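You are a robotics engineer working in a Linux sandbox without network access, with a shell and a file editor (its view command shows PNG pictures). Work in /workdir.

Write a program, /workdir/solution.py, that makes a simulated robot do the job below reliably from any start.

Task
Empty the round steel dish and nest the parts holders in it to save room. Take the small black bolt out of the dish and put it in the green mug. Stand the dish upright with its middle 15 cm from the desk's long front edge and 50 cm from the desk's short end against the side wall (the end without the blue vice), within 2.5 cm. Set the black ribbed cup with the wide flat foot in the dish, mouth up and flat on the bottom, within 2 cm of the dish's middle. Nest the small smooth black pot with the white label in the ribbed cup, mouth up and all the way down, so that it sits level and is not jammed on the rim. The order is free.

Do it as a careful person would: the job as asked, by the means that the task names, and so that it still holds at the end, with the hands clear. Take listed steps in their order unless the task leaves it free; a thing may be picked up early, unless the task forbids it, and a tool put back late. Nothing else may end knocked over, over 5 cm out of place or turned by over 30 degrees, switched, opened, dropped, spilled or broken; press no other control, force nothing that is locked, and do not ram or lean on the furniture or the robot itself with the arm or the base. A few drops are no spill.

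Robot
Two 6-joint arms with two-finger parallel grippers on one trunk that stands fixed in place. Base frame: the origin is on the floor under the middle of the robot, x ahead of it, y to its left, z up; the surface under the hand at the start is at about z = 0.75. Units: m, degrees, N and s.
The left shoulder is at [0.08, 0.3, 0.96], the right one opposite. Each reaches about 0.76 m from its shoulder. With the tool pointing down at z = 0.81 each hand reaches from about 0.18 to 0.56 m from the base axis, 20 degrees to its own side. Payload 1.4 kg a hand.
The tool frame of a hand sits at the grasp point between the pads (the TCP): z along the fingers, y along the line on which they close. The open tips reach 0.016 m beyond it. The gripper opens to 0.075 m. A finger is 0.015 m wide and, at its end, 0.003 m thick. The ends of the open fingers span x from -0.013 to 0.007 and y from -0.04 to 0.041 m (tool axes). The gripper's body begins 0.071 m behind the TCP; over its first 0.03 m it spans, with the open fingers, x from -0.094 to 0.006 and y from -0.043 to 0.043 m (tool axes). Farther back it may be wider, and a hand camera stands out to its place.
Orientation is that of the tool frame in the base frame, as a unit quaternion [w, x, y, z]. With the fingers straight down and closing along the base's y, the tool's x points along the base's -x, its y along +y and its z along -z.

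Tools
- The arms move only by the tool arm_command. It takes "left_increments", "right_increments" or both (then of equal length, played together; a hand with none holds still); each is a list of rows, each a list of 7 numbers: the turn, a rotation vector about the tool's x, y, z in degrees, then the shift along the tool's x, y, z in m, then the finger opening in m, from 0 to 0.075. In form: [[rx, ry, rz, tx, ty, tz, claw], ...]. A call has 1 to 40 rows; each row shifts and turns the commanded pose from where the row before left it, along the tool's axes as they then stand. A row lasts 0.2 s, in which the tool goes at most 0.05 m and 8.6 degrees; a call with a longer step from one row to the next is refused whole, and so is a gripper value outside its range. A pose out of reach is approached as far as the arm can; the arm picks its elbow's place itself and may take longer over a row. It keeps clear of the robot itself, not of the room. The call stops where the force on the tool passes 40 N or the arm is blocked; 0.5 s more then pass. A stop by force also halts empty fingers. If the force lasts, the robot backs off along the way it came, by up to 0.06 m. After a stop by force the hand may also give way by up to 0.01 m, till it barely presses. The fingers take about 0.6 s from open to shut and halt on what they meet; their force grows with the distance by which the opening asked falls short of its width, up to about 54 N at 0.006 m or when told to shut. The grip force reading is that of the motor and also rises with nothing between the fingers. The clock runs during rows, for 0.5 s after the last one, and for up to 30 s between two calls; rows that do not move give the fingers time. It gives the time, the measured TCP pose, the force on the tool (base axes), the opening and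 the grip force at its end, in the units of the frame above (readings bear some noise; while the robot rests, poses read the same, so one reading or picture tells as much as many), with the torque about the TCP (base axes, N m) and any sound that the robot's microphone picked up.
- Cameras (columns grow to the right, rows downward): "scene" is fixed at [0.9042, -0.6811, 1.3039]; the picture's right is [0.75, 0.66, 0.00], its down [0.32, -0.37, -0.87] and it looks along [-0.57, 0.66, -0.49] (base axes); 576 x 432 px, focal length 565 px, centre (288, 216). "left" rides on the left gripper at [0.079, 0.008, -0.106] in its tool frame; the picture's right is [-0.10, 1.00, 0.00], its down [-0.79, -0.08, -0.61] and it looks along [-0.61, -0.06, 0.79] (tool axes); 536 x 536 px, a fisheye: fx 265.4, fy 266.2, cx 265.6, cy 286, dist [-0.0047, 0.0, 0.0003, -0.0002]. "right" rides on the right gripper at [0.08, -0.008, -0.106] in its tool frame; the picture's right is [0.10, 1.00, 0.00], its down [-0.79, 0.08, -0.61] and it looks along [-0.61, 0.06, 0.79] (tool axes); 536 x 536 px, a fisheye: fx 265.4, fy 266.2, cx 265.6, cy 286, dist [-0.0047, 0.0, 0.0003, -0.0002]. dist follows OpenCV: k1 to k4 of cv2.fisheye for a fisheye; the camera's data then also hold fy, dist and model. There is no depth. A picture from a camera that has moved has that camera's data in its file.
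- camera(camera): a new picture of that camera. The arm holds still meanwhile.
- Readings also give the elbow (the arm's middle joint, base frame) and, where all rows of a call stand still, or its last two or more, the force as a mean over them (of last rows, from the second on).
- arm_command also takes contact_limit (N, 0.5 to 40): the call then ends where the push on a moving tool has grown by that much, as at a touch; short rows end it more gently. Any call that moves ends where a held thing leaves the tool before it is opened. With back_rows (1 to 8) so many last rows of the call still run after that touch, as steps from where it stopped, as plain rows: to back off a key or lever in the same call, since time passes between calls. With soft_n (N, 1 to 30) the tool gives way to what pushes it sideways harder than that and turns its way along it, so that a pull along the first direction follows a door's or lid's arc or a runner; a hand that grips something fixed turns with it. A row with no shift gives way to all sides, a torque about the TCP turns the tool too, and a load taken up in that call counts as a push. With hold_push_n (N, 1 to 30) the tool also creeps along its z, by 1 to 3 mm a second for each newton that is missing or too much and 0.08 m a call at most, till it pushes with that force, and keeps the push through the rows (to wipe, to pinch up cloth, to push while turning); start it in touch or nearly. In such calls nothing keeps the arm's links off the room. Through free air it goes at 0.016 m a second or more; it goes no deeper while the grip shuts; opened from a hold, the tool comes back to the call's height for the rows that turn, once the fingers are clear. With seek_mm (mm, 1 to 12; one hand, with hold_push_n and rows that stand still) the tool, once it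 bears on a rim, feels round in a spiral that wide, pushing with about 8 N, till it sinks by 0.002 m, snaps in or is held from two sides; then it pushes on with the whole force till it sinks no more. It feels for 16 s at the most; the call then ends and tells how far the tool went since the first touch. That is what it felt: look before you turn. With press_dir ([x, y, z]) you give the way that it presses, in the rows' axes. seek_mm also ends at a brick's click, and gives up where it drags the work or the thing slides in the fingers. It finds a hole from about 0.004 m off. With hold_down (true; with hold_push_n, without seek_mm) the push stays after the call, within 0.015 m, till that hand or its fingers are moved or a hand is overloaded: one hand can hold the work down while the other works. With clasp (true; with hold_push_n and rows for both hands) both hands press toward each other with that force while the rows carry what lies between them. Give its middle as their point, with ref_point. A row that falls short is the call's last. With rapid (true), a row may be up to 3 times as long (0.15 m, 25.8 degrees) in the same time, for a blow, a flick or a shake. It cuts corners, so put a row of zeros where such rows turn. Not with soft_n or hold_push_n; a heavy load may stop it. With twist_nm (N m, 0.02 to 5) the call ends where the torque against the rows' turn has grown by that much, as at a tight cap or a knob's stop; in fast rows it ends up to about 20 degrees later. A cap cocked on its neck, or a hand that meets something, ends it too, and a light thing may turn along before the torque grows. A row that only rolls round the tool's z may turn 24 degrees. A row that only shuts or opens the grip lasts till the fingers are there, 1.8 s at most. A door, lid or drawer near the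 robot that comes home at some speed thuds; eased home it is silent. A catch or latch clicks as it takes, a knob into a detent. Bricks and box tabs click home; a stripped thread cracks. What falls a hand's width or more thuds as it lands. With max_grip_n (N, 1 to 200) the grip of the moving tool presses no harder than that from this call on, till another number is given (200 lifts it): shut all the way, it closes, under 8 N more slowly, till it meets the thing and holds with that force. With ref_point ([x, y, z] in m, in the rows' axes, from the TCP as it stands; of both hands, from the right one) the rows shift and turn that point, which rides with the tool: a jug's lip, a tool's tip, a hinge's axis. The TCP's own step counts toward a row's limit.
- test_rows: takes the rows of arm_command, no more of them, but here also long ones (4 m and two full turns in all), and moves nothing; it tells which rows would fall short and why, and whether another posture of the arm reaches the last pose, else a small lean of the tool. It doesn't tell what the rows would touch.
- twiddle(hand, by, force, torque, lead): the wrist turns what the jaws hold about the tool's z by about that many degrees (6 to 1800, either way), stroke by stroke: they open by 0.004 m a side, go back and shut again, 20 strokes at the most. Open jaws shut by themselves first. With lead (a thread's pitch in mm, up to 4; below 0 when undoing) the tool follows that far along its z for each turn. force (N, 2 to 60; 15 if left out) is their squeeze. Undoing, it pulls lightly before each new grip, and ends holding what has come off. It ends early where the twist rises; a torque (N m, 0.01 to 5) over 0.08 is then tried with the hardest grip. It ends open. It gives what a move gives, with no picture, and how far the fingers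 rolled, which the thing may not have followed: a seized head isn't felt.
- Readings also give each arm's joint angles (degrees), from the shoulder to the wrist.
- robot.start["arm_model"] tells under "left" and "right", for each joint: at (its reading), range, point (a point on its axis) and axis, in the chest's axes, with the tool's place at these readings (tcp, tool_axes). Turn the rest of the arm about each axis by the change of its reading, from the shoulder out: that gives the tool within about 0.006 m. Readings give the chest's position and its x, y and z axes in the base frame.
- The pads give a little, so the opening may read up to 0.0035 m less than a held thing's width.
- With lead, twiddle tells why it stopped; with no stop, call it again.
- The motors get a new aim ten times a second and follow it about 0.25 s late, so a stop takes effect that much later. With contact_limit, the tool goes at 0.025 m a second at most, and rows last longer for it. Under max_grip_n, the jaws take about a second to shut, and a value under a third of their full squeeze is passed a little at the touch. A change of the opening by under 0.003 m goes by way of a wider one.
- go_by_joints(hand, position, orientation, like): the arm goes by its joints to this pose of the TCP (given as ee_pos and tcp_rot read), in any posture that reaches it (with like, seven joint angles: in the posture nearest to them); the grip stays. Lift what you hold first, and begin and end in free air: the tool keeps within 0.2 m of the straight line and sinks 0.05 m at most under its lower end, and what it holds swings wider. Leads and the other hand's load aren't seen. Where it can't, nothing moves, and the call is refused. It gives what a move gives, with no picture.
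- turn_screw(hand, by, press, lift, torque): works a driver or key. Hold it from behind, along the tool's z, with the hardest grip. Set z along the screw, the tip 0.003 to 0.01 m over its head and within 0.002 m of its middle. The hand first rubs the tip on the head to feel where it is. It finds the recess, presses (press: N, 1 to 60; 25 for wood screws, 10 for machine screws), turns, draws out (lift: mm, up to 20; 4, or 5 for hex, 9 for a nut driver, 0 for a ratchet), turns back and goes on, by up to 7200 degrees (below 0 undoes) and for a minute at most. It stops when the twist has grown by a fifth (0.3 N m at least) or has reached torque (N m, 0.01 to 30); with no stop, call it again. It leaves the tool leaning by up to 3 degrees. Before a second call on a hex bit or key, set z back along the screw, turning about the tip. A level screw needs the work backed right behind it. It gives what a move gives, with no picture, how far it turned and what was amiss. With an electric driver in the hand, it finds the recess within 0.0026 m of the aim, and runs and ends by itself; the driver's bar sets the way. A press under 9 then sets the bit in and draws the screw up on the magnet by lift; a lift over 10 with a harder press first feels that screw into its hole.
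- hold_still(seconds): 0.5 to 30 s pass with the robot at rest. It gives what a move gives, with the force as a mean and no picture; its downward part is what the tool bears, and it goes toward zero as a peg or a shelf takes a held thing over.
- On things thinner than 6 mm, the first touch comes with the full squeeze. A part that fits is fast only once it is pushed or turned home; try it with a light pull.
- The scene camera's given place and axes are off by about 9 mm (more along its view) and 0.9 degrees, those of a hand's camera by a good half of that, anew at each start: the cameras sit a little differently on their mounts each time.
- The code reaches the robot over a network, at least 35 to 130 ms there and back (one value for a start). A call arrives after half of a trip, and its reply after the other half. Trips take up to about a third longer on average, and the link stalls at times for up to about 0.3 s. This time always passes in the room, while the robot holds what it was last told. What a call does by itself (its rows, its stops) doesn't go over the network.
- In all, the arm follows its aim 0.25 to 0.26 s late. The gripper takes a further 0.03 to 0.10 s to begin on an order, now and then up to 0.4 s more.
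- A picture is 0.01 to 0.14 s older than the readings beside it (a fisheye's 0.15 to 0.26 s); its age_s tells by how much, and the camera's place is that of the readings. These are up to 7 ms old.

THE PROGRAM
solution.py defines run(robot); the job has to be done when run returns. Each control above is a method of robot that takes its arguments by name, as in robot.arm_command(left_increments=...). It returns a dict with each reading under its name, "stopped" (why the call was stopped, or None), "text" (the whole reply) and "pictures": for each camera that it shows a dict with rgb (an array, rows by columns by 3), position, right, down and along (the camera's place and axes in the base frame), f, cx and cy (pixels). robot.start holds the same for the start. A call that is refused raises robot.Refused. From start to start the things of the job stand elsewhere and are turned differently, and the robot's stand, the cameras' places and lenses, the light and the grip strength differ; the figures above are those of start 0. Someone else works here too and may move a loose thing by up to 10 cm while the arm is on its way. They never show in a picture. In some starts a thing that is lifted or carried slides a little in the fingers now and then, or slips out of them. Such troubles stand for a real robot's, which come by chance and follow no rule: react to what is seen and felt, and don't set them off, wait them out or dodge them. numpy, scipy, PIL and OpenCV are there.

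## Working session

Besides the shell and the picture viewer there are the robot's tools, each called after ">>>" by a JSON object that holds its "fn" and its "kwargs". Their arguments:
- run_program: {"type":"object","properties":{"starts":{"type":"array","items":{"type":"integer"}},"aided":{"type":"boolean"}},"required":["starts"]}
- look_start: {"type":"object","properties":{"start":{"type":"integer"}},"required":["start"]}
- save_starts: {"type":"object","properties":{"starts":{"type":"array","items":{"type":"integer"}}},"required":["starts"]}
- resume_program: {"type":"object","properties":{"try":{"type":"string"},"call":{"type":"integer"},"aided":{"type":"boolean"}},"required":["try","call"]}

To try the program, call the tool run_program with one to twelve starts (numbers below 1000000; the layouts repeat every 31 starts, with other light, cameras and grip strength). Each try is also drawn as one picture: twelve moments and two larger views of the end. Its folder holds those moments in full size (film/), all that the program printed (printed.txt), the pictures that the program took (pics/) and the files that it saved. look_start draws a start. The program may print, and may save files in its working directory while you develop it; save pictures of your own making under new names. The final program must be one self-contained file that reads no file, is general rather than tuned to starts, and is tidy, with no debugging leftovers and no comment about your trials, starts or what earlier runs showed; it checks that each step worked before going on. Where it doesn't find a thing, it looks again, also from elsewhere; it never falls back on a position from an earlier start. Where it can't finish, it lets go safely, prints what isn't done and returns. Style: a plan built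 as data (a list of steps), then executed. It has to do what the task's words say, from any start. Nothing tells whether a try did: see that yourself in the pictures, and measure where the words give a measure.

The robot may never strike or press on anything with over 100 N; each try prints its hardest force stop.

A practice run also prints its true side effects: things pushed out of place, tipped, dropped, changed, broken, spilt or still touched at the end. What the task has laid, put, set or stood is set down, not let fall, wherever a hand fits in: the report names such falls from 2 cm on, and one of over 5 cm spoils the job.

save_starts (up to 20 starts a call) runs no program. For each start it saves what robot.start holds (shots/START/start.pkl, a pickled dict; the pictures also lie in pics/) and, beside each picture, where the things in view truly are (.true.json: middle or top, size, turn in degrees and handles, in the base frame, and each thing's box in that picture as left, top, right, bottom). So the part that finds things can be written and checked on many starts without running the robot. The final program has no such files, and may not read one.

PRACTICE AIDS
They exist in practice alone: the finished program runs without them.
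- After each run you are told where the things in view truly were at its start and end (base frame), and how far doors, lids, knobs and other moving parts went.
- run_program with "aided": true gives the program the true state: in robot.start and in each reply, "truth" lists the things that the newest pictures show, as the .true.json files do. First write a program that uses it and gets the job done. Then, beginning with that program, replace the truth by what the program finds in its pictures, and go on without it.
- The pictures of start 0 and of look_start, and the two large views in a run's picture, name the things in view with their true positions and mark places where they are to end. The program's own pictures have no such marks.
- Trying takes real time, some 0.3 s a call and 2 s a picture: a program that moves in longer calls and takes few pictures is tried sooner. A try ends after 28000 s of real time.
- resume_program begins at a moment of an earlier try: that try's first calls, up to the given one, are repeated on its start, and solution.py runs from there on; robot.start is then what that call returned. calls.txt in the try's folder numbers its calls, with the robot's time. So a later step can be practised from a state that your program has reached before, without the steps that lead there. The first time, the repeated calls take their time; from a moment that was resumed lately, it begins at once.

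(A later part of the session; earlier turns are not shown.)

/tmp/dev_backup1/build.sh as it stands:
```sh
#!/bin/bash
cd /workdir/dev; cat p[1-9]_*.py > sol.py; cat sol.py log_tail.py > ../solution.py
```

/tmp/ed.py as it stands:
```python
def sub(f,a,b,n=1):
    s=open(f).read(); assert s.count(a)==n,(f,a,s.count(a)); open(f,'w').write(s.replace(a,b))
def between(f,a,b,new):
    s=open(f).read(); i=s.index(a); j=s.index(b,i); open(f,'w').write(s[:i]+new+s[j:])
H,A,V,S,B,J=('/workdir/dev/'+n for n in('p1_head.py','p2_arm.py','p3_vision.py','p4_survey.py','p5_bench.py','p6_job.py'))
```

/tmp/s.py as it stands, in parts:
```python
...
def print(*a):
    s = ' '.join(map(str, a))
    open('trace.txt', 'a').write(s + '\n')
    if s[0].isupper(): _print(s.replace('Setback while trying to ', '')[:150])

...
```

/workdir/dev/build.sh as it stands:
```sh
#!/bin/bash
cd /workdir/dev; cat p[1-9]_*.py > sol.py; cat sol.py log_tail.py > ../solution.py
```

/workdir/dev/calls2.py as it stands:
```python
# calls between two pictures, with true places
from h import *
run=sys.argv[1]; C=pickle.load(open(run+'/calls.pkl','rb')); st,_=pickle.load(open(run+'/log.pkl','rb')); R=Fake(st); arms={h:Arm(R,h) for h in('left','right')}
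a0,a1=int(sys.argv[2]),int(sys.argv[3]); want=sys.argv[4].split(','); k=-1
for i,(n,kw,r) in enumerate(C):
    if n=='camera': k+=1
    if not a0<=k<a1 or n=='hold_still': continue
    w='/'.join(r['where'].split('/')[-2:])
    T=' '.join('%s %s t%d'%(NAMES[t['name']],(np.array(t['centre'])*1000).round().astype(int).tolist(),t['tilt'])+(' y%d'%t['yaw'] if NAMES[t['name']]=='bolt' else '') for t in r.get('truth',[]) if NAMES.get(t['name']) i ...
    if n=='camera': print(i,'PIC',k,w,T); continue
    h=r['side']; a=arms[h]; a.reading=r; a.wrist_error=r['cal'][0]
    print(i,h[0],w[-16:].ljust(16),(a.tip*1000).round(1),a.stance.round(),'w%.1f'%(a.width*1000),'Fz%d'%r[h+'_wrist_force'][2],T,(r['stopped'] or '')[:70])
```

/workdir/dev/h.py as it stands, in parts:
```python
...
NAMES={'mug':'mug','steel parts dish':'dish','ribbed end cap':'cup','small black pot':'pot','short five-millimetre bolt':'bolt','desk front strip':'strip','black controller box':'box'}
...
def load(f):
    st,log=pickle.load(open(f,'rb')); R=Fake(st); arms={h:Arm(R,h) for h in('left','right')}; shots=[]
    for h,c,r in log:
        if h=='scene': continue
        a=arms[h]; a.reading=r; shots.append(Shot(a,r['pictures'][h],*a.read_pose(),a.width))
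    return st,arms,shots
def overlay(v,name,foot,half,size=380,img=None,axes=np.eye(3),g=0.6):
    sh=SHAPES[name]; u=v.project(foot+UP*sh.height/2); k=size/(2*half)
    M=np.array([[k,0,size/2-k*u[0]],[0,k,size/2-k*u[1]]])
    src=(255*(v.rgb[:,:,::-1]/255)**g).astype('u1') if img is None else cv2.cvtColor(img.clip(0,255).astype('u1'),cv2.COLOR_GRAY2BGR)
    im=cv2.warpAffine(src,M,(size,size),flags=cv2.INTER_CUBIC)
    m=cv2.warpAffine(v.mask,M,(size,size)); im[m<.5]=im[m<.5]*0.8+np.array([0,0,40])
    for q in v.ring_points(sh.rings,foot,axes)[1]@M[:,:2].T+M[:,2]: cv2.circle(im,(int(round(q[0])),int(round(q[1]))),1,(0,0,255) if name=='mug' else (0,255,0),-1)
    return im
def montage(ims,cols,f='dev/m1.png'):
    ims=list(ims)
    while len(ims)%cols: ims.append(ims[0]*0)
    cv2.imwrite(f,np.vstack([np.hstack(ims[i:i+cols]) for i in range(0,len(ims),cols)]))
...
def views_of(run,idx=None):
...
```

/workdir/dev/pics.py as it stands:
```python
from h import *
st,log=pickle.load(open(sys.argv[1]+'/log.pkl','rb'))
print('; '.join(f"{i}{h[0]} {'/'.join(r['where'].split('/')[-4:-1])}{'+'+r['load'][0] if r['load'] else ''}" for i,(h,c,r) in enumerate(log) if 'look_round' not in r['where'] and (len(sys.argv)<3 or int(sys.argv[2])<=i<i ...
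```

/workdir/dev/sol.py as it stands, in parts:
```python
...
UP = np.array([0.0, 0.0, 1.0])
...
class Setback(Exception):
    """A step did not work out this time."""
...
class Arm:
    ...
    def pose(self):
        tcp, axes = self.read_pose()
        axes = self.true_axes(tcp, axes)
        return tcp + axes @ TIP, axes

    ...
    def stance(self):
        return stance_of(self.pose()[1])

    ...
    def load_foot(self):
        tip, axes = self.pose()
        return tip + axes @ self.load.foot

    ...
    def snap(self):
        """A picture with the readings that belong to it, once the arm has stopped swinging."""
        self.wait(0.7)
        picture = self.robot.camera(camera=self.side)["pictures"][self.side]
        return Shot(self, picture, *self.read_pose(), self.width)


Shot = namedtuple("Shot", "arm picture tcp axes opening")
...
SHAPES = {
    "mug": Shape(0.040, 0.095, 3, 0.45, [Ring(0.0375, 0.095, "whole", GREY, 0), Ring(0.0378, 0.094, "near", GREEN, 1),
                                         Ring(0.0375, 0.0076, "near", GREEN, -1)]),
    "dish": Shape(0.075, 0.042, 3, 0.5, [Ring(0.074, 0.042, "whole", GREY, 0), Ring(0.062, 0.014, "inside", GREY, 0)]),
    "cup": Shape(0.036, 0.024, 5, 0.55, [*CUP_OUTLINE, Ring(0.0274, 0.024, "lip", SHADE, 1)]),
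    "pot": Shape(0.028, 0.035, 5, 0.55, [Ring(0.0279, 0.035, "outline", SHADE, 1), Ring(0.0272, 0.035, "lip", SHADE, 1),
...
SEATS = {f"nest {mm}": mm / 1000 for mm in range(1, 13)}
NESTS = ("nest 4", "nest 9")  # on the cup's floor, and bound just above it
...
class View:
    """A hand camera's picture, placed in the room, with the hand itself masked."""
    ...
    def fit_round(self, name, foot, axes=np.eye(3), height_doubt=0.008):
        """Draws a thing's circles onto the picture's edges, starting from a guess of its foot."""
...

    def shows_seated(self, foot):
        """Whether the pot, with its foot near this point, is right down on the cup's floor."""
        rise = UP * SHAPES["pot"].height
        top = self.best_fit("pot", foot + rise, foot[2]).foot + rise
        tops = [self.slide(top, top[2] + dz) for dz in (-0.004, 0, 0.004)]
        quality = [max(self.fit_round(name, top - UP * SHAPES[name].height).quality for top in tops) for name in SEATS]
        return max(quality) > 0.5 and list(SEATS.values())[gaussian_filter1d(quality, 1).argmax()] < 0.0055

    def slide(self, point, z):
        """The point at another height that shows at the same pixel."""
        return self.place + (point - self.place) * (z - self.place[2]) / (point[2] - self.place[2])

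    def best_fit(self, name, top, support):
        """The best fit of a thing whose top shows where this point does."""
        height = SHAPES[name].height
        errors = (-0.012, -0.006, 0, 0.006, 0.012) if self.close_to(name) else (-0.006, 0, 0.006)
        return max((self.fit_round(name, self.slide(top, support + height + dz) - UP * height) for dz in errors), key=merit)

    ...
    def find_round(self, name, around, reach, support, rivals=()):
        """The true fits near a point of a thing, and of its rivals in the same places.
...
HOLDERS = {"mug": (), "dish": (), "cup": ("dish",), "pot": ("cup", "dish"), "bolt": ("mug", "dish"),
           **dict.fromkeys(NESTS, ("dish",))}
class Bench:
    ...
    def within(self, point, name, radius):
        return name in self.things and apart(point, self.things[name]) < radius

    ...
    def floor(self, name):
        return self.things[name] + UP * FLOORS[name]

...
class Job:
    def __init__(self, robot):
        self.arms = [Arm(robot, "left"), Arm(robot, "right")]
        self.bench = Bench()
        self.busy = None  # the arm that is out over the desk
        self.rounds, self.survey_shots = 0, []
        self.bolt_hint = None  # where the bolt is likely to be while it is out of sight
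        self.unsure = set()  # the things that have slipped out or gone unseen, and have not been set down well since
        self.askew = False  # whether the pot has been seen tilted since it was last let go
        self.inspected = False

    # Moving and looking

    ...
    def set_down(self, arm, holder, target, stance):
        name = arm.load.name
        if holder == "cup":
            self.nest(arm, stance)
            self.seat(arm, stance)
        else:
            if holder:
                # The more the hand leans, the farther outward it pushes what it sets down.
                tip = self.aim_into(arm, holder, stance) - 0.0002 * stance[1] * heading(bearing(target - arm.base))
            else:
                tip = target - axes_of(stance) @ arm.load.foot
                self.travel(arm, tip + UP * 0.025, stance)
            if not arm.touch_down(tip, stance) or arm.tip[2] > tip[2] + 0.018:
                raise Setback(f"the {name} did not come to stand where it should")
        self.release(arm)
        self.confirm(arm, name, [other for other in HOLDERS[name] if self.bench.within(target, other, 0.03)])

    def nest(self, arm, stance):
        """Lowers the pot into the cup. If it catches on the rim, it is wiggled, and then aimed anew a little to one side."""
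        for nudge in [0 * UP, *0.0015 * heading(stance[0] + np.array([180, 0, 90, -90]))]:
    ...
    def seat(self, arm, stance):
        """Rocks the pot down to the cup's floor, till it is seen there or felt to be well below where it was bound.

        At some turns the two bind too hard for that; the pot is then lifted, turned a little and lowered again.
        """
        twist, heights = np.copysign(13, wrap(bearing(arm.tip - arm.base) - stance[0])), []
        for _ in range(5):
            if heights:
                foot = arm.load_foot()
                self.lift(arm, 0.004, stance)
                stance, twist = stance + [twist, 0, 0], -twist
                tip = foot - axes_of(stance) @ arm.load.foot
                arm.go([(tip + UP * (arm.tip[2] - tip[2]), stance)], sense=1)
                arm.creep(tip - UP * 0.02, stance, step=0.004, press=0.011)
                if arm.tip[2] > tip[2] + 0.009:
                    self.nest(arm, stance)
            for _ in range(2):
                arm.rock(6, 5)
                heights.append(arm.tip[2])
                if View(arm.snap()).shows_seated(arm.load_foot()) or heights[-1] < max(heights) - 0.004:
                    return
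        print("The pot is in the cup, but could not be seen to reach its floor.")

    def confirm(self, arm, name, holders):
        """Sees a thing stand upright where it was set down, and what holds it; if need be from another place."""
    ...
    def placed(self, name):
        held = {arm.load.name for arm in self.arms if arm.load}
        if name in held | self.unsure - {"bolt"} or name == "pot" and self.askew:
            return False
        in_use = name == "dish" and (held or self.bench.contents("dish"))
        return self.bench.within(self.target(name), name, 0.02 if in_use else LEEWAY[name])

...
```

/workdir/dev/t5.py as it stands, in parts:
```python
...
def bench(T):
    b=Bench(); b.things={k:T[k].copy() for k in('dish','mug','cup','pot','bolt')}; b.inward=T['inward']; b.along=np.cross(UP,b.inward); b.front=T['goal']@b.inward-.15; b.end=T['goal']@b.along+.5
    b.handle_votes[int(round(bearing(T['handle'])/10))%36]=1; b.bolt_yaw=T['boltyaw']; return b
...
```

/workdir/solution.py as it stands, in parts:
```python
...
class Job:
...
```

```bash
cd /workdir && cat > dev/t48.py <<'EOF'
from h import *
ims=[]
for run,idx in (('runs/042_start85',(26,27,30,35)),('runs/042_start82',None)):
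    st,log=pickle.load(open(run+'/log.pkl','rb'))
    if idx is None: idx=[i for i,(h,c,r) in enumerate(log) if r['where'].endswith('seat') and r['load']][:]
    print(run,[ (i,r['where'][-20:]) for i,(h,c,r) in enumerate(log) if 'seat' in r['where']])
    if not idx: idx=[i for i,(h,c,r) in enumerate(log) if r['where'].endswith('set_down') and r['load']]
    idx=list(idx)[:2]+list(idx)[-2:]
    for i,v in views_of(run,idx).items():
        v.mask=v.bare; tip,ax=v.arm.pose(); foot=tip+ax@v.load[2]
        rise=UP*SHAPES['pot'].height; top=v.best_fit('pot',foot+rise,foot[2]).foot+rise
        tops=[v.slide(top,top[2]+dz) for dz in (-.004,0,.004)]
        fits=[max((v.fit_round(n,t-UP*SHAPES[n].height) for t in tops),key=lambda f:f.quality) for n in SEATS]
        q=np.array([f.quality for f in fits]); print(run[-2:],i,(v.T['pot'][2]-v.T['cup'][2])*1000,(q*100).round().astype(int),v.arm.stance.round())
        f=fits[gaussian_filter1d(q,1).argmax()]
        ims.append(overlay(v,f.name,f.foot,110,size=400))
montage(ims,4)
EOF
python3 dev/t48.py
```

```text
runs/042_start85 [(26, 'g/play/set_down/seat'), (27, 'g/play/set_down/seat'), (28, 'g/play/set_down/seat'), (29, 'g/play/set_down/seat'), (30, 'g/play/set_down/seat'), (31, 'g/play/set_down/seat'), (32, 'g/play/set_down/seat'), (33, 'g/play/set_down/seat'), (34, 'g/play/set_down/seat'), (35, 'g/play/set_down/seat')]
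85 26 3.0000000000000027 [38 40 41 42 44 48 50 50 36 36 36 35] [-30.  27.  -1.]
85 27 3.0000000000000027 [28 26 26 25 25 26 27 25 27 27 27 27] [-30.  27.  -0.]
85 30 6.000000000000005 [46 46 46 50 53 56 61 62 58 53 52 51] [-30.  28.  -1.]
85 35 4.0000000000000036 [35 36 26 27 27 26 27 28 29 28 29 30] [-30.  26.  -0.]
runs/042_start82 [(35, 'g/play/set_down/seat'), (36, 'g/play/set_down/seat'), (37, 'g/play/set_down/seat'), (38, 'g/play/set_down/seat'), (39, 'g/play/set_down/seat'), (40, 'g/play/set_down/seat'), (41, 'g/play/set_down/seat'), (42, 'g/play/set_down/seat')]
82 35 4.0000000000000036 [39 42 43 34 33 33 32 33 33 34 36 36] [-19.  32.   0.]
82 36 3.0000000000000027 [40 43 45 47 50 50 37 28 31 36 38 39] [-19.  32.   0.]
82 41 7.000000000000006 [31 31 33 27 22 22 20 26 23 22 22 23] [-33.  32.  -0.]
82 42 4.0000000000000036 [38 42 40 45 50 35 37 35 35 35 35 34] [-33.  32.   0.]
```

View /workdir/dev/m1.png

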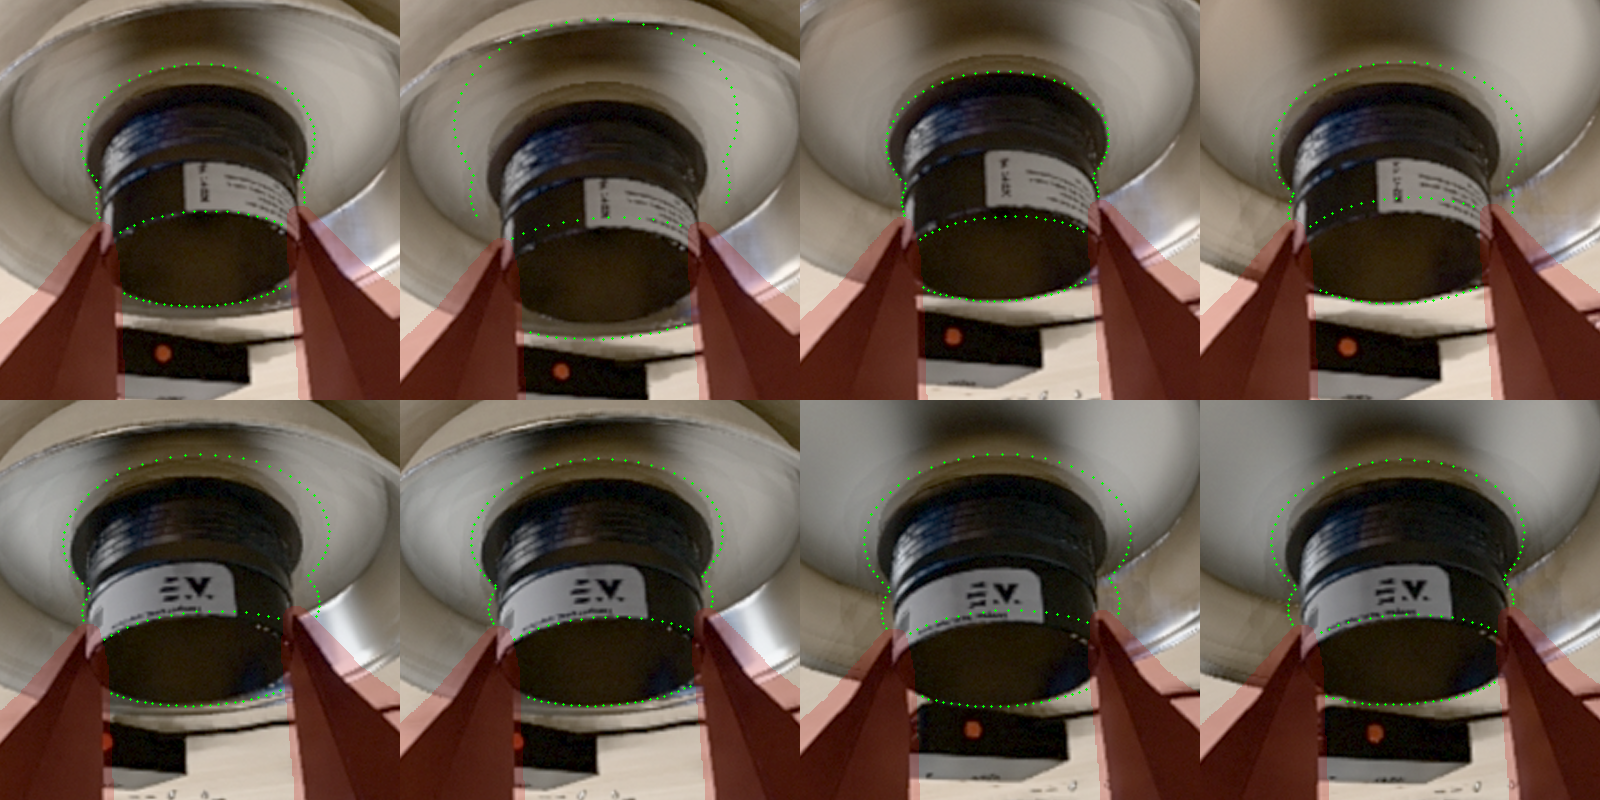

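```bash
cd /workdir && cat > dev/t49.py <<'EOF'
# seating pictures with true depth
from h import *
import os
from multiprocessing import Pool
def collect(run):
    st,log=pickle.load(open(run+'/log.pkl','rb'))
    idx=[i for i,(h,c,r) in enumerate(log) if r['where'].endswith('seat') and r['load'] and 'truth' in r]
    out=[]
    if not idx: return out
    C=pickle.load(open(run+'/calls.pkl','rb'))
    for i,v in views_of(run,idx).items():
        T={NAMES.get(t['name']):t for t in v.r['truth'] if 'centre' in t}
        if not {'pot','cup'}<=set(T): continue
        tip,ax=v.arm.pose(); foot=tip+ax@v.load[2]
        sh=v.shot; a=sh.arm; a.robot=None; a.reading=None
        out.append((run[5:],i,Shot(a,sh.picture,sh.tcp,sh.axes,sh.opening),foot,round((T['pot']['centre'][2]-T['cup']['centre'][2])*1000)-9))
    return out
if __name__=='__main__':
    runs=[r for r in sorted(glob.glob('runs/0*_start*')) if os.path.exists(r+'/calls.pkl') and int(r[5:8])>=22]
    with Pool(4) as p: D=sum(p.map(collect,runs),[])
    pickle.dump(D,open('dev/seat2.pkl','wb')); print(len(D),Counter(d[4] for d in D), len({d[0].split('_')[1] for d in D}))
EOF
nproc; python3 dev/t49.py
```

```text
2
69 Counter({5: 24, 1: 24, 0: 16, 3: 2, 4: 2, 6: 1}) 15
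```

```bash
cd /workdir && grep -l seat_views dev/*.py; for f in $(grep -l seat_views dev/*.py); do echo "== $f"; cat $f; done | head -80; ls -la dev/seat_views.pkl; ls -d runs/*/ | wc -l; ls runs/*/log.pkl | wc -l; df -h /workdir | tail -1
```

```text
dev/t34.py
== dev/t34.py
# seat estimate in the confirm pictures
from h import *
import sol,os
cache='dev/seat_views.pkl'
if not os.path.exists(cache):
    D=[]
    for run in sorted(glob.glob('runs/01[789]_*')+glob.glob('runs/02[01]_*')):
        st,log=pickle.load(open(run+'/log.pkl','rb'))
        idx=[i for i,(h,c,r) in enumerate(log) if 'set_down' in r['where'] and not r['load']]
        i=idx[-1]; v=views_of(run,[i])[i]; T={NAMES.get(t['name']):t for t in log[i][2]['truth'] if 'centre' in t}
        if T['pot']['tilt']>3: continue
        v.shot=v.shot._replace(arm=None); D.append((run[5:],v,log[i][2]['things']['cup'],round((T['pot']['centre'][2]-T['cup']['centre'][2])*1000)-9))
    pickle.dump(D,open(cache,'wb'))
D=pickle.load(open(cache,'rb')); seats=np.arange(0,14,1.0); out=[]
for s in seats:
    mouth=[r._replace(z=r.z+s/1000) for r in SHAPES['pot'].rings[:2]]; SHAPES[s]=Shape(0.036,mouth[0].z,5,0.5,mouth+CUP_OUTLINE)
for name,v,c,z in D:
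    f0=max(v.find_round('nest',c,0.02,lambda *_:c[2],NESTS),key=merit,default=None)
    if f0 is None: print(name,'none'); continue
    q=np.array([max(v.fit_round(s,v.slide(f0.foot,f0.foot[2]+dz)).quality for dz in (-.004,0,.004)) for s in seats])
    out.append((z,seats[gaussian_filter1d(q,1).argmax()],q.max(),q.max()-q.min()))
out=np.array(out)
for z in range(7):
    o=out[out[:,0]==z]
    if len(o): print(z,o[:,1].astype(int),np.round(o[:,2]*100).astype(int),np.round(o[:,3]*100).astype(int))
-rw-r--r-- 1 agent agent 652816070 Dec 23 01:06 dev/seat_views.pkl
152
96
/dev/vda        252G  8.6G   73G  11% /
```

```bash
cd /workdir && cat > dev/t50.py <<'EOF'
from h import *
from multiprocessing import Pool
D=pickle.load(open('dev/seat2.pkl','rb'))
rise=UP*SHAPES['pot'].height; S=np.array(list(SEATS.values()))*1000
def curve(v,tops): return np.array([max(v.fit_round(n,t-UP*SHAPES[n].height).quality for t in tops) for n in SEATS])
def old(v,foot):
    top=v.best_fit('pot',foot+rise,foot[2]).foot+rise
    return curve(v,[v.slide(top,top[2]+dz) for dz in(-.004,0,.004)]),top-foot-rise
def new(v,foot):
    fits=[f for n in NESTS for f in v.find_round(n,foot-UP*SEATS[n],0.015,lambda *_:foot[2]-SEATS[n])]
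    if not fits: return np.zeros(12),0*UP
    f=max(fits,key=lambda f:f.quality); top=f.foot+UP*SHAPES[f.name].height
    return curve(v,[v.slide(top,top[2]+dz) for dz in(-.003,0,.003)]),top-foot-rise
def new2(v,foot):
    top=foot+rise
    f=max((v.best_fit(n,top,foot[2]-SEATS[n]) for n in NESTS),key=lambda f:f.quality); top=f.foot+UP*SHAPES[f.name].height
    return curve(v,[v.slide(top,top[2]+dz) for dz in(-.003,0,.003)]),top-foot-rise
def one(d):
    run,i,shot,foot,z=d; v=View(shot); s='%-12s %d z%d '%(run,i,z)
    for m in(old,new,new2):
        t=time.time(); q,off=m(v,foot); s+='| %2d q%2d %-16s'%(S[gaussian_filter1d(q,1).argmax()],q.max()*100,(off*1000).round().astype(int).tolist())
    return z,s
if __name__=='__main__':
    with Pool(2) as p:
        for z,s in sorted(p.map(one,D)): print(s)
EOF
time python3 dev/t50.py
```

```text
030_start29  30 z0 |  4 q75 [0, 0, 0]       |  4 q75 [-1, 1, 1]      |  4 q74 [-1, 1, 1]      
030_start32  35 z0 |  4 q78 [0, 0, 0]       |  4 q78 [-1, 1, 1]      |  4 q78 [-1, 1, 1]      
030_start58  27 z0 |  4 q78 [-4, 2, 3]      |  4 q78 [-2, 1, 1]      |  4 q77 [-2, 1, 1]      
031_start27  30 z0 |  4 q72 [-22, 5, 10]    |  4 q72 [-3, 1, 1]      |  4 q72 [-3, 1, 1]      
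031_start32  28 z0 |  4 q73 [-1, 1, 1]      |  4 q73 [-2, 2, 1]      |  4 q73 [-2, 2, 1]      
031_start60  35 z0 |  3 q80 [-1, 1, 1]      |  3 q79 [-1, 1, 1]      |  3 q80 [-1, 1, 1]      
031_start65  28 z0 |  4 q79 [-2, 1, 1]      |  4 q79 [-1, 1, 1]      |  4 q78 [-1, 1, 1]      
032_start10  30 z0 |  3 q69 [5, -1, -3]     |  4 q69 [-1, 0, 1]      |  3 q69 [-1, 0, 1]      
032_start4   49 z0 | 12 q32 [-27, 0, 10]    |  4 q68 [-1, 0, 1]      |  4 q68 [-1, 0, 1]      
037_start27  28 z0 |  4 q70 [7, -1, -2]     |  4 q70 [-2, 0, 1]      |  4 q70 [-3, 0, 1]      
037_start29  26 z0 |  3 q75 [-1, 1, 1]      |  3 q75 [-1, 1, 1]      |  3 q75 [-1, 1, 1]      
037_start41  30 z0 |  4 q78 [1, 0, -1]      |  4 q79 [-1, 0, 0]      |  4 q78 [-1, 0, 0]      
037_start65  26 z0 |  4 q76 [-2, 2, 2]      |  4 q76 [0, 0, 0]       |  4 q76 [-1, 0, 1]      
042_start82  42 z0 |  4 q49 [-22, 16, 10]   |  4 q66 [-2, 1, 1]      |  4 q66 [-2, 1, 1]      
042_start85  28 z0 |  1 q32 [-31, 12, 19]   |  4 q66 [-2, 1, 1]      |  4 q66 [-2, 1, 1]      
042_start85  29 z0 |  1 q33 [-31, 12, 19]   |  4 q68 [-1, 1, 1]      |  4 q68 [-1, 1, 1]      
030_start27  42 z1 |  1 q33 [-25, 17, 17]   |  4 q64 [-2, 1, 1]      |  4 q64 [-2, 1, 1]      
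030_start44  27 z1 |  5 q69 [2, -1, -1]     |  5 q70 [-1, 1, 1]      |  5 q70 [-1, 1, 0]      
030_start65  37 z1 |  4 q66 [4, -2, -1]     |  4 q66 [-3, 1, 1]      |  4 q66 [-2, 1, 1]      
031_start29  28 z1 |  4 q74 [-3, 0, 2]      |  4 q74 [-2, 0, 1]      |  4 q74 [-1, 0, 1]      
032_start35  39 z1 |  5 q70 [9, -1, -3]     |  5 q70 [-3, 1, 1]      |  5 q70 [-2, 1, 1]      
032_start41  32 z1 |  4 q74 [2, 0, -1]      |  4 q74 [-1, 0, 1]      |  4 q74 [-1, 0, 0]      
032_start66  40 z1 |  5 q68 [9, 2, -3]      |  5 q68 [-1, 0, 0]      |  5 q68 [-1, 0, 0]      
032_start66  52 z1 |  3 q72 [2, 2, -2]      |  3 q72 [0, 0, 0]       |  3 q72 [0, 0, 0]       
037_start44  27 z1 |  4 q74 [1, -1, -1]     |  4 q74 [-1, 1, 1]      |  4 q74 [-1, 1, 1]      
037_start48  28 z1 |  5 q72 [-1, 0, 1]      |  5 q71 [-1, 1, 1]      |  5 q72 [-1, 1, 1]      
037_start66  39 z1 |  4 q71 [11, -1, -4]    |  4 q71 [-1, 0, 1]      |  4 q71 [-1, 1, 1]      
039_start66  11 z1 |  1 q17 [-31, -9, 16]   |  1 q 0 [0, 0, 0]       | 12 q16 [-14, -1, 1]    
039_start66  12 z1 | 10 q16 [-29, -1, 13]   |  1 q 0 [0, 0, 0]       |  7 q16 [-15, -3, 5]    
042_start82  35 z1 |  2 q43 [-26, 11, 10]   |  5 q64 [-2, 1, 1]      |  5 q64 [-2, 1, 1]      
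042_start82  36 z1 |  5 q49 [-26, 11, 10]   |  5 q66 [-3, 1, 2]      |  5 q66 [-2, 1, 1]      
042_start82  37 z1 |  3 q33 [-24, 19, 10]   |  1 q 0 [0, 0, 0]       |  6 q58 [1, -1, 1]      
042_start82  38 z1 | 12 q32 [-28, 21, 14]   |  1 q 0 [0, 0, 0]       |  6 q58 [1, -1, 1]      
042_start85  26 z1 |  7 q50 [-24, 16, 13]   |  5 q60 [-3, 2, 2]      |  5 q60 [-3, 2, 2]      
042_start85  27 z1 | 11 q27 [-28, 19, 19]   |  5 q60 [-3, 1, 2]      |  5 q60 [-2, 1, 1]      
042_start85  31 z1 |  1 q34 [-27, 18, 15]   |  6 q57 [-3, 2, 2]      |  6 q57 [-3, 2, 1]      
042_start85  32 z1 |  6 q50 [-28, 11, 11]   |  5 q68 [-4, 2, 2]      |  5 q68 [-4, 2, 2]      
042_start85  33 z1 |  6 q50 [-28, 10, 11]   |  5 q67 [-4, 1, 2]      |  5 q66 [-4, 1, 2]      
042_start85  34 z1 |  1 q37 [-23, 14, 11]   |  4 q68 [-1, 1, 1]      |  5 q68 [-1, 1, 1]      
042_start85  35 z1 |  1 q36 [-22, 15, 11]   |  4 q70 [-2, 1, 1]      |  4 q71 [-1, 1, 1]      
030_start58  26 z3 |  6 q71 [-3, 2, 2]      |  6 q71 [-4, 2, 2]      |  6 q71 [-5, 2, 3]      
042_start82  41 z3 |  2 q33 [-24, 18, 10]   |  7 q61 [-3, 4, 1]      |  7 q61 [-3, 4, 1]      
037_start44  26 z4 |  7 q71 [-2, 0, 1]      |  7 q71 [-1, 0, 1]      |  7 q71 [-1, 0, 1]      
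042_start85  30 z4 |  8 q61 [0, -1, 1]      |  8 q61 [-1, 1, 1]      |  8 q61 [-1, 1, 1]      
030_start27  26 z5 |  8 q68 [-4, 2, 2]      |  8 q68 [-2, 1, 1]      |  8 q68 [-2, 1, 1]      
030_start27  27 z5 |  8 q69 [-3, 2, 1]      |  8 q69 [-2, 1, 1]      |  8 q69 [-2, 1, 1]      
030_start27  40 z5 |  9 q56 [-3, 0, 1]      |  9 q56 [-2, 1, 1]      |  9 q56 [-2, 1, 1]      
030_start27  41 z5 |  9 q57 [-3, 0, 1]      |  9 q57 [-3, 2, 2]      |  9 q57 [-2, 2, 2]      
030_start29  28 z5 |  9 q70 [1, 0, -1]      |  9 q70 [0, 1, 0]       |  9 q70 [0, 1, 1]       
030_start29  29 z5 |  9 q70 [1, 0, -1]      |  9 q71 [0, 1, 0]       |  9 q70 [0, 1, 1]       
031_start27  28 z5 |  9 q73 [-2, 0, 1]      |  9 q73 [-2, 1, 1]      |  9 q74 [-2, 1, 1]      
031_start29  26 z5 |  8 q74 [-2, 1, 2]      |  8 q73 [-1, 0, 1]      |  8 q74 [-1, 0, 1]      
031_start29  27 z5 |  8 q74 [-3, 2, 3]      |  8 q74 [-1, 1, 1]      |  8 q74 [-1, 1, 1]      
031_start32  26 z5 |  9 q76 [-3, 0, 2]      |  9 q76 [-1, 1, 1]      |  9 q76 [-1, 1, 1]      
031_start32  27 z5 |  9 q78 [-4, 1, 2]      |  9 q77 [-1, 1, 1]      |  9 q77 [-1, 1, 1]      
032_start35  37 z5 |  9 q69 [15, 4, -5]     |  9 q69 [-1, 0, 1]      |  9 q69 [-1, 0, 1]      
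032_start35  38 z5 |  9 q68 [0, 1, 0]       |  9 q68 [-1, 0, 0]      |  9 q68 [-1, 0, 0]      
032_start4   47 z5 |  9 q70 [0, 0, 0]       |  9 q70 [-1, 0, 1]      |  9 q70 [-1, 0, 1]      
032_start4   48 z5 |  9 q69 [0, 1, 0]       |  9 q69 [-1, 0, 1]      |  9 q69 [-1, 0, 1]      
037_start27  26 z5 |  8 q72 [-2, 1, 1]      |  8 q72 [-2, 1, 1]      |  8 q72 [-2, 1, 1]      
037_start27  27 z5 |  8 q71 [-2, 1, 1]      |  8 q71 [-2, 1, 1]      |  8 q71 [-2, 1, 1]      
037_start48  26 z5 |  9 q72 [-1, 1, 1]      |  9 q72 [-1, 1, 1]      |  9 q72 [-1, 1, 1]      
037_start48  27 z5 |  9 q71 [-1, 0, 1]      |  9 q71 [-1, 0, 1]      |  9 q71 [-1, 0, 1]      
037_start66  37 z5 |  9 q70 [0, -1, 1]      |  9 q70 [-1, 0, 1]      |  9 q70 [-1, 0, 1]      
037_start66  38 z5 |  9 q72 [0, 0, 0]       |  9 q72 [-1, 0, 1]      |  9 q72 [-1, 0, 1]      
039_start66  10 z5 |  1 q19 [-29, -9, 14]   |  1 q 0 [0, 0, 0]       |  1 q20 [-30, -8, 14]   
042_start82  39 z5 |  2 q31 [-34, 14, 12]   |  1 q 0 [0, 0, 0]       | 12 q52 [-2, 1, 1]      
042_start82  40 z5 | 12 q29 [-34, 15, 13]   | 10 q55 [-2, 1, 1]      | 10 q54 [-2, 1, 1]      
031_start27  29 z6 |  9 q74 [-2, 0, 1]      |  9 q74 [-2, 1, 1]      |  9 q75 [-2, 1, 1]      
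real	1m3.245s
user	1m48.351s
sys	0m0.916s
```

```bash
cd /workdir && python3 dev/pics.py runs/039_start66; cat > dev/t51.py <<'EOF'
from h import *
ims=[]
for i,v in views_of('runs/039_start66').items():
    if v.load and v.load[0]=='pot':
        v.mask=v.bare; tip,ax=v.arm.pose(); foot=tip+ax@v.load[2]
        print(i,v.r['where'][-30:],(v.load[2]*1000).round(1),((foot-v.T['pot'])*1000).round(1) if 'pot' in v.T else None,v.arm.stance.round(),v.arm.width)
        ims.append(overlay(v,'pot',foot,110,size=300))
montage(ims,5)
EOF
python3 dev/t51.py; python3 dev/pics.py runs/042_start82 7 22; python3 dev/calls2.py runs/042_start82 9 11 bolt,dish
```

```text
0r take/approach/sight; 1r take/approach/sight; 2r take/approach/sight; 3r bring/play/take+cup; 4r aim_into/approach/sight+cup; 5r play/set_down/confirm; 6r take/approach/sight; 7r take/approach/sight; 8r bring/play/take+pot; 9r aim_into/approach/sight+pot; 10r bring/play/set_down+pot; 11r bring/play/set_down+pot; 12r bring/play/set_down+pot; 13r play/set_down/confirm; 14l attempt/attempt/inspect; 15r attempt/attempt/inspect
8 t/attempt/bring/play/take/look [ 9.8  0.1 22.8] [ 3.7 -6.4 -3.1] [30. 30. -0.] 0.0543
9 t/aim_into/approach/sight/look [11.4  0.3 22.2] [ 0.4 -1.2 -4.5] [10. 30. -0.] 0.0543
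10 tempt/bring/play/set_down/seat [11.2  0.6 22.5] [ 1.  -1.2 -5.8] [10. 31. -1.] 0.0543
11 tempt/bring/play/set_down/seat [11.2  0.6 22.5] [ 0.4 -1.7 -5.3] [10. 30. -1.] 0.0543
12 tempt/bring/play/set_down/seat [11.2  0.6 22.5] [-0.2 -1.8 -6.4] [-3. 30. -2.] 0.0543
7r attempt/attempt/find_bolt; 8r take/approach/sight; 9r take/approach/sight; 17r take/approach/sight; 18r take/approach/sight; 19r drop_in_mug/approach/sight+bolt; 20r drop_in_mug/approach/sight+bolt; 21r bring/play/drop_in_mug
44 PIC 9 sight/look bolt [560, -91, 767] t3 y-90 dish [560, -80, 771] t0
45 r touch_down/creep [563.5 -81.6 794.1] [ 80.  20. -10.] w26.6 Fz1 bolt [560, -91, 767] t3 y-90 dish [560, -80, 771] t0 
46 r touch_down/creep [561.6 -80.9 783.3] [ 80.  20. -10.] w26.6 Fz1 bolt [560, -91, 767] t3 y-90 dish [560, -80, 771] t0 
47 r touch_down/creep [562.8 -79.9 783.4] [ 80.  20. -10.] w26.6 Fz2 bolt [560, -91, 767] t3 y-90 dish [560, -80, 771] t0 
48 r touch_down/creep [561.4 -80.5 779.6] [ 80.  20. -10.] w26.6 Fz2 bolt [560, -91, 767] t3 y-90 dish [560, -80, 771] t0 
49 r touch_down/creep [559.1 -81.8 771.9] [ 80.  20. -10.] w26.6 Fz0 bolt [560, -91, 767] t3 y-90 dish [560, -80, 771] t0 
50 r touch_down/creep [560.  -81.7 771.2] [ 80.  20. -10.] w26.7 Fz2 bolt [560, -91, 767] t3 y-90 dish [560, -80, 771] t0 
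51 r touch_down/creep [562.  -80.6 771.1] [ 80.  20. -10.] w26.7 Fz6 bolt [560, -91, 767] t3 y-90 dish [560, -80, 771] t0 
52 r touch_down/creep [561.9 -80.6 771.7] [ 80.  20. -10.] w26.7 Fz3 bolt [560, -91, 767] t3 y-90 dish [560, -80, 771] t0 
53 r take/grip        [564.  -79.5 771.8] [ 80.  20. -11.] w12.6 Fz2 bolt [561, -91, 767] t3 y-94 dish [560, -80, 771] t0 
54 r touch_down/creep [563.3 -79.8 770.4] [ 80.  20. -10.] w12.6 Fz2 bolt [562, -91, 767] t3 y-95 dish [560, -80, 771] t0 
55 r touch_down/creep [563.5 -80.2 770. ] [ 80.  20. -10.] w12.6 Fz5 bolt [562, -91, 767] t3 y-95 dish [560, -80, 771] t0 
56 r touch_down/creep [563.6 -80.  769.6] [ 80.  20. -11.] w12.6 Fz6 bolt [562, -91, 767] t3 y-95 dish [560, -80, 771] t0 
57 r touch_down/creep [563.8 -80.2 770. ] [ 80.  20. -11.] w12.6 Fz7 bolt [562, -91, 767] t3 y-95 dish [560, -80, 771] t0 
58 r take/grip        [567.6 -79.7 769. ] [ 80.  21. -12.] w0.0 Fz5 bolt [558, -91, 767] t3 y-74 dish [560, -80, 771] t0 
59 r release/grip     [577.9 -79.9 773.1] [ 80.  22. -14.] w25.5 Fz3 bolt [557, -91, 767] t3 y-74 dish [560, -80, 771] t0 
60 r release/creep    [568.7 -80.9 772. ] [ 80.  20. -10.] w25.6 Fz1 bolt [549, -93, 767] t3 y-74 dish [560, -80, 771] t0 
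61 r release/creep    [570.2 -80.2 775.5] [ 80.  20. -10.] w26.1 Fz0 bolt [549, -93, 767] t3 y-74 dish [560, -80, 771] t0 
62 r release/creep    [574.  -79.9 777.6] [ 80.  21. -11.] w26.1 Fz-1 bolt [549, -93, 767] t3 y-74 dish [560, -80, 771] t0 
63 r release/creep    [575.4 -80.3 779.5] [ 80.  21. -11.] w26.1 Fz-2 bolt [549, -93, 767] t3 y-74 dish [560, -80, 771] t0 
64 r release/creep    [570.1 -79.2 785.9] [81. 20. -9.] w26.1 Fz1 bolt [549, -93, 767] t3 y-74 dish [560, -80, 771] t0 
65 r release/creep    [571.7 -82.1 785.1] [ 80.  20. -10.] w26.1 Fz-1 bolt [549, -93, 767] t3 y-74 dish [560, -80, 771] t0 
66 r release/creep    [574.7 -80.3 787.1] [ 81.  20. -10.] w26.1 Fz1 bolt [549, -93, 767] t3 y-74 dish [560, -80, 771] t0 
67 r lift/creep       [571.2 -82.7 788.6] [81. 19. -9.] w26.1 Fz0 bolt [549, -93, 767] t3 y-74 dish [560, -80, 771] t0 
68 r lift/creep       [574.6 -79.8 797.9] [81. 19. -9.] w26.1 Fz0 bolt [549, -93, 767] t3 y-74 dish [560, -80, 771] t0 
69 r lift/creep       [573.8 -80.7 800.6] [81. 19. -9.] w26.1 Fz-1 bolt [549, -93, 767] t3 y-74 dish [560, -80, 771] t0 
70 r lift/creep       [574.5 -80.5 808. ] [ 81.  20. -10.] w26.1 Fz-1 bolt [549, -93, 767] t3 y-74 dish [560, -80, 771] t0 
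71 r lift/creep       [574.5 -82.  818.7] [ 81.  20. -10.] w26.1 Fz-2 bolt [549, -93, 767] t3 y-74 dish [560, -80, 771] t0 
72 r travel/creep     [573.6 -81.2 825.4] [81. 20. -9.] w26.1 Fz-2 bolt [549, -93, 767] t3 y-74 dish [560, -80, 771] t0 
73 r travel/creep     [576.4 -81.3 832.5] [ 80.  20. -10.] w26.1 Fz0 bolt [549, -93, 767] t3 y-74 dish [560, -80, 771] t0 
74 r visit/travel     [ 282.9 -349.9  991.9] [21.  1.  0.] w26.1 Fz3 bolt [549, -93, 767] t3 y-74 dish [560, -80, 771] t0 
75 r park/grip        [ 282.4 -350.1  992. ] [20.  1.  0.] w74.7 Fz0 bolt [549, -93, 767] t3 y-74 dish [560, -80, 771] t0 
76 l visit/travel     [323.7 102.2 981.3] [-20.   0.  -0.] w75.3 Fz-4 bolt [549, -93, 767] t3 y-74 dish [560, -80, 771] t0 
78 PIC 10 recover/look_round bolt [549, -93, 767] t3 y-74 dish [560, -80, 771] t0
79 l visit/travel     [304.5 208.1 987.9] [25. -0.  0.] w75.3 Fz2 bolt [549, -93, 767] t3 y-74 dish [560, -80, 771] t0 
```

View /workdir/dev/m1.png

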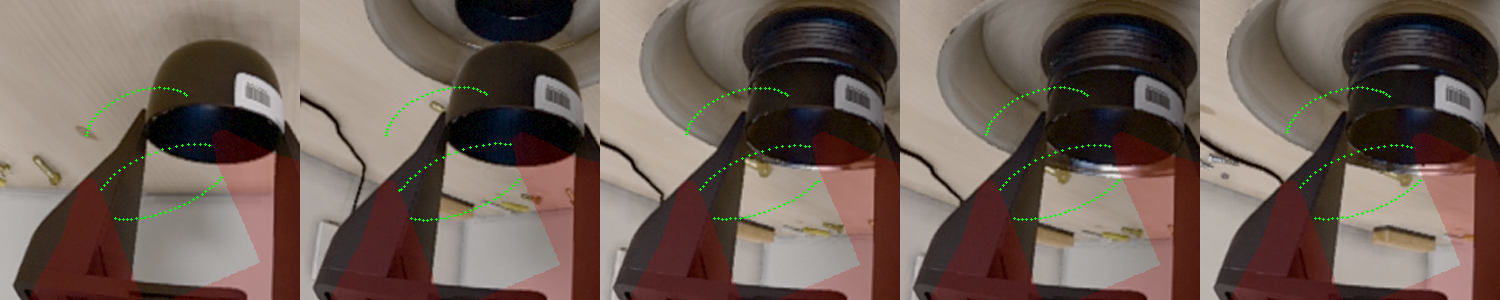

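```bash
cd /workdir && python3 - <<'EOF'
exec(open('/tmp/ed.py').read())
between(V,'    def shows_seated(self, foot):','    def slide(self','''    def shows_seated(self, foot):
        """Whether the pot, with its foot near this point, is right down on the cup's floor; None if that is not clear."""
        top = foot + UP * SHAPES["pot"].height
        fit = max((self.best_fit(name, top, foot[2] - SEATS[name]) for name in NESTS), key=lambda fit: fit.quality)
        top = fit.foot + UP * SHAPES[fit.name].height
        tops = [self.slide(top, top[2] + dz) for dz in (-0.003, 0, 0.003)]
        quality = [max(self.fit_round(name, top - UP * SHAPES[name].height).quality for top in tops) for name in SEATS]
        seat = list(SEATS.values())[gaussian_filter1d(quality, 1).argmax()]
        return None if max(quality) < 0.5 or 0.0055 < seat < 0.0075 else seat < 0.0055

''')
sub(J,'''        self.inspected = False

    # Moving''','''        self.seated = False  # whether the pot reached the cup's floor when it was last nested
        self.inspected = False

    # Moving''')
sub(J,'''            self.seat(arm, stance)
        else:''','''            self.seated = self.seat(arm, stance)
        else:''')
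sub(J,'''        self.confirm(arm, name, [other for other in HOLDERS[name] if self.bench.within(target, other, 0.03)])
''','''        self.confirm(arm, name, [other for other in HOLDERS[name] if self.bench.within(target, other, 0.03)])
        if holder == "cup" and not self.seated:
            raise Setback("the pot was neither seen nor felt to reach the cup's floor")
''')
sub(J,'''        """Rocks the pot down to the cup's floor, till it is seen there or felt to be well below where it was bound.

        At some turns the two bind too hard for that; the pot is then lifted, turned a little and lowered again.
        """''','''        """Rocks the pot down to the cup's floor; False if it is neither seen nor felt to get there.

        At some turns the two bind too hard for that; the pot is then lifted, turned a little and lowered again.
        It is felt to be down at the lowest height met, if that lies well below another or several turns have been tried.
        """''')
sub(J,'''        for _ in range(5):
            if heights:''','''        for turns in range(5):
            if turns:''')
sub(J,'''                if View(arm.snap()).shows_seated(arm.load_foot()) or heights[-1] < max(heights) - 0.004:
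                    return
        print("The pot is in the cup, but could not be seen to reach its floor.")
''','''                seen = View(arm.snap()).shows_seated(arm.load_foot())
                felt = heights[-1] < min(heights) + 0.0015 and (heights[-1] < max(heights) - 0.004 or turns > 1)
                if seen or seen is None and felt:
                    return True
        return False
''')
sub(J,'''or name == "pot" and self.askew:
            return False''','''or name == "pot" and (self.askew or not self.seated):
            return False''')
EOF
bash dev/build.sh; diff dev/good_040.py dev/sol.py; awk 'length>125' dev/sol.py
cat > dev/t52.py <<'EOF'
from h import *
D=pickle.load(open('dev/seat2.pkl','rb'))
print(sorted(Counter((z,str(View(shot).shows_seated(foot))) for run,i,shot,foot,z in D if not run.startswith('039')).items()))
EOF
python3 dev/t52.py
```

```text
464,467c464,468
<         """Whether the pot, with its foot near this point, is right down on the cup's floor."""
<         rise = UP * SHAPES["pot"].height
<         top = self.best_fit("pot", foot + rise, foot[2]).foot + rise
<         tops = [self.slide(top, top[2] + dz) for dz in (-0.004, 0, 0.004)]
---
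>         """Whether the pot, with its foot near this point, is right down on the cup's floor; None if that is not clear."""
>         top = foot + UP * SHAPES["pot"].height
>         fit = max((self.best_fit(name, top, foot[2] - SEATS[name]) for name in NESTS), key=lambda fit: fit.quality)
>         top = fit.foot + UP * SHAPES[fit.name].height
>         tops = [self.slide(top, top[2] + dz) for dz in (-0.003, 0, 0.003)]
469c470,471
<         return max(quality) > 0.5 and list(SEATS.values())[gaussian_filter1d(quality, 1).argmax()] < 0.0055
---
>         seat = list(SEATS.values())[gaussian_filter1d(quality, 1).argmax()]
>         return None if max(quality) < 0.5 or 0.0055 < seat < 0.0075 else seat < 0.0055
1048a1051
>         self.seated = False  # whether the pot reached the cup's floor when it was last nested
1209c1212
<             self.seat(arm, stance)
---
>             self.seated = self.seat(arm, stance)
1220a1224,1225
>         if holder == "cup" and not self.seated:
>             raise Setback("the pot was neither seen nor felt to reach the cup's floor")
1239c1244
<         """Rocks the pot down to the cup's floor, till it is seen there or felt to be well below where it was bound.
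---
>         """Rocks the pot down to the cup's floor; False if it is neither seen nor felt to get there.
1241a1247
>         It is felt to be down at the lowest height met, if that lies well below another or several turns have been tried.
1244,1245c1250,1251
<         for _ in range(5):
<             if heights:
---
>         for turns in range(5):
>             if turns:
1257,1259c1263,1267
<                 if View(arm.snap()).shows_seated(arm.load_foot()) or heights[-1] < max(heights) - 0.004:
<                     return
<         print("The pot is in the cup, but could not be seen to reach its floor.")
---
>                 seen = View(arm.snap()).shows_seated(arm.load_foot())
>                 felt = heights[-1] < min(heights) + 0.0015 and (heights[-1] < max(heights) - 0.004 or turns > 1)
>                 if seen or seen is None and felt:
>                     return True
>         return False
1389c1397
<         if name in held | self.unsure - {"bolt"} or name == "pot" and self.askew:
---
>         if name in held | self.unsure - {"bolt"} or name == "pot" and (self.askew or not self.seated):
[((0, 'True'), 16), ((1, 'None'), 3), ((1, 'True'), 19), ((3, 'None'), 2), ((4, 'False'), 1), ((4, 'None'), 1), ((5, 'False'), 23), ((6, 'False'), 1)]
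```

```bash
cd /workdir && bash dev/build.sh && cat >> solution.py <<'EOF'

_seat, _n = Job.seat, []
def _s(self, arm, stance):
    r = _seat(self, arm, stance); _n.append(r); print('Seat returned', r)
    return r and len(_n) > 1
Job.seat = _s
EOF
```

```text
(no output)
```

>>> {"fn": "run_program", "kwargs": {"starts": [85,82], "aided": true}}

```text
start 85: the program ran to its end; ended at 426 s after 353 calls; force stops 0; side effects: none; picture: runs/043_start85/film.png
truly, at the start (base frame, m): short five-millimetre bolt middle [0.51, -0.141, 0.767], turned -90.0 degrees; mug middle [0.504, -0.457, 0.797], turned -168.0 degrees; steel parts dish middle [0.51, -0.13, 0.771], turned -90.0 degrees; desk front strip top [0.495, -0.6, 0.75], turned -90.0 degrees; ribbed end cap middle [0.569, 0.266, 0.762], turned -114.0 degrees; small black pot middle [0.466, 0.309, 0.767], turned -52.0 degrees; medium eight-millimetre bolt middle [0.658, 0.173, 0.755], turned -80.0 degrees; long eight-millimetre bolt middle [0.651, 0.463, 0.755], turned -100.0 degrees; vented controller lid middle [0.709, -0.122, 0.784], turned -61.0 degrees; short eight-millimetre bolt middle [0.716, 0.449, 0.755], turned -60.0 degrees; cross screwdriver middle [0.665, -0.55, 0.765], turned -82.0 degrees; black controller box middle [0.716, -0.119, 0.766], turned -69.0 degrees; chalk stub middle [0.769, 0.488, 0.755], turned -66.0 degrees
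truly, at the end (base frame, m): mug middle [0.504, -0.457, 0.797], turned -168.0 degrees; steel parts dish middle [0.522, 0.051, 0.771], turned -69.0 degrees; desk front strip top [0.495, -0.6, 0.75], turned -90.0 degrees; ribbed end cap middle [0.528, 0.05, 0.776], turned -134.0 degrees; small black pot middle [0.528, 0.05, 0.785], turned -82.0 degrees
truly, parts that move: controller power button slides from 0 (shut) to 2 (open) mm: -0 at the start, -0 to -0 on the way, -0 at the end
Seat returned True
nest the pot in the cup: the pot was neither seen nor felt to reach the cup's floor
Seat returned True
All done.

start 82: the program ran to its end; ended at 566 s after 437 calls; force stops 0; side effects: none; picture: runs/043_start82/film.png
truly, at the start (base frame, m): short five-millimetre bolt middle [0.56, -0.091, 0.767], turned -90.0 degrees; mug middle [0.582, -0.369, 0.797], turned 24.0 degrees; steel parts dish middle [0.56, -0.08, 0.771], turned -90.0 degrees; desk front strip top [0.545, -0.55, 0.75], turned -90.0 degrees; ribbed end cap middle [0.589, 0.375, 0.762], turned -75.0 degrees; small black pot middle [0.451, 0.35, 0.767], turned -118.0 degrees; medium eight-millimetre bolt middle [0.708, 0.223, 0.755], turned -80.0 degrees; cross screwdriver middle [0.715, -0.5, 0.765], turned -82.0 degrees; long eight-millimetre bolt middle [0.701, 0.513, 0.755], turned -100.0 degrees; vented controller lid middle [0.759, -0.072, 0.784], turned -61.0 degrees; short eight-millimetre bolt middle [0.766, 0.499, 0.755], turned -60.0 degrees; black controller box middle [0.766, -0.069, 0.766], turned -69.0 degrees
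truly, at the end (base frame, m): mug middle [0.582, -0.369, 0.797], turned 24.0 degrees; steel parts dish middle [0.571, 0.103, 0.771], turned -70.0 degrees; desk front strip top [0.545, -0.55, 0.75], turned -90.0 degrees; ribbed end cap middle [0.577, 0.1, 0.776], turned -95.0 degrees; small black pot middle [0.577, 0.1, 0.785], turned -146.0 degrees
truly, parts that move: controller power button slides from 0 (shut) to 2 (open) mm: -0 at the start, -0 to -0 on the way, -0 at the end
put the bolt in the mug: the fingers did not get hold of the bolt
Seat returned True
nest the pot in the cup: the pot was neither seen nor felt to reach the cup's floor
Seat returned True
All done.
```

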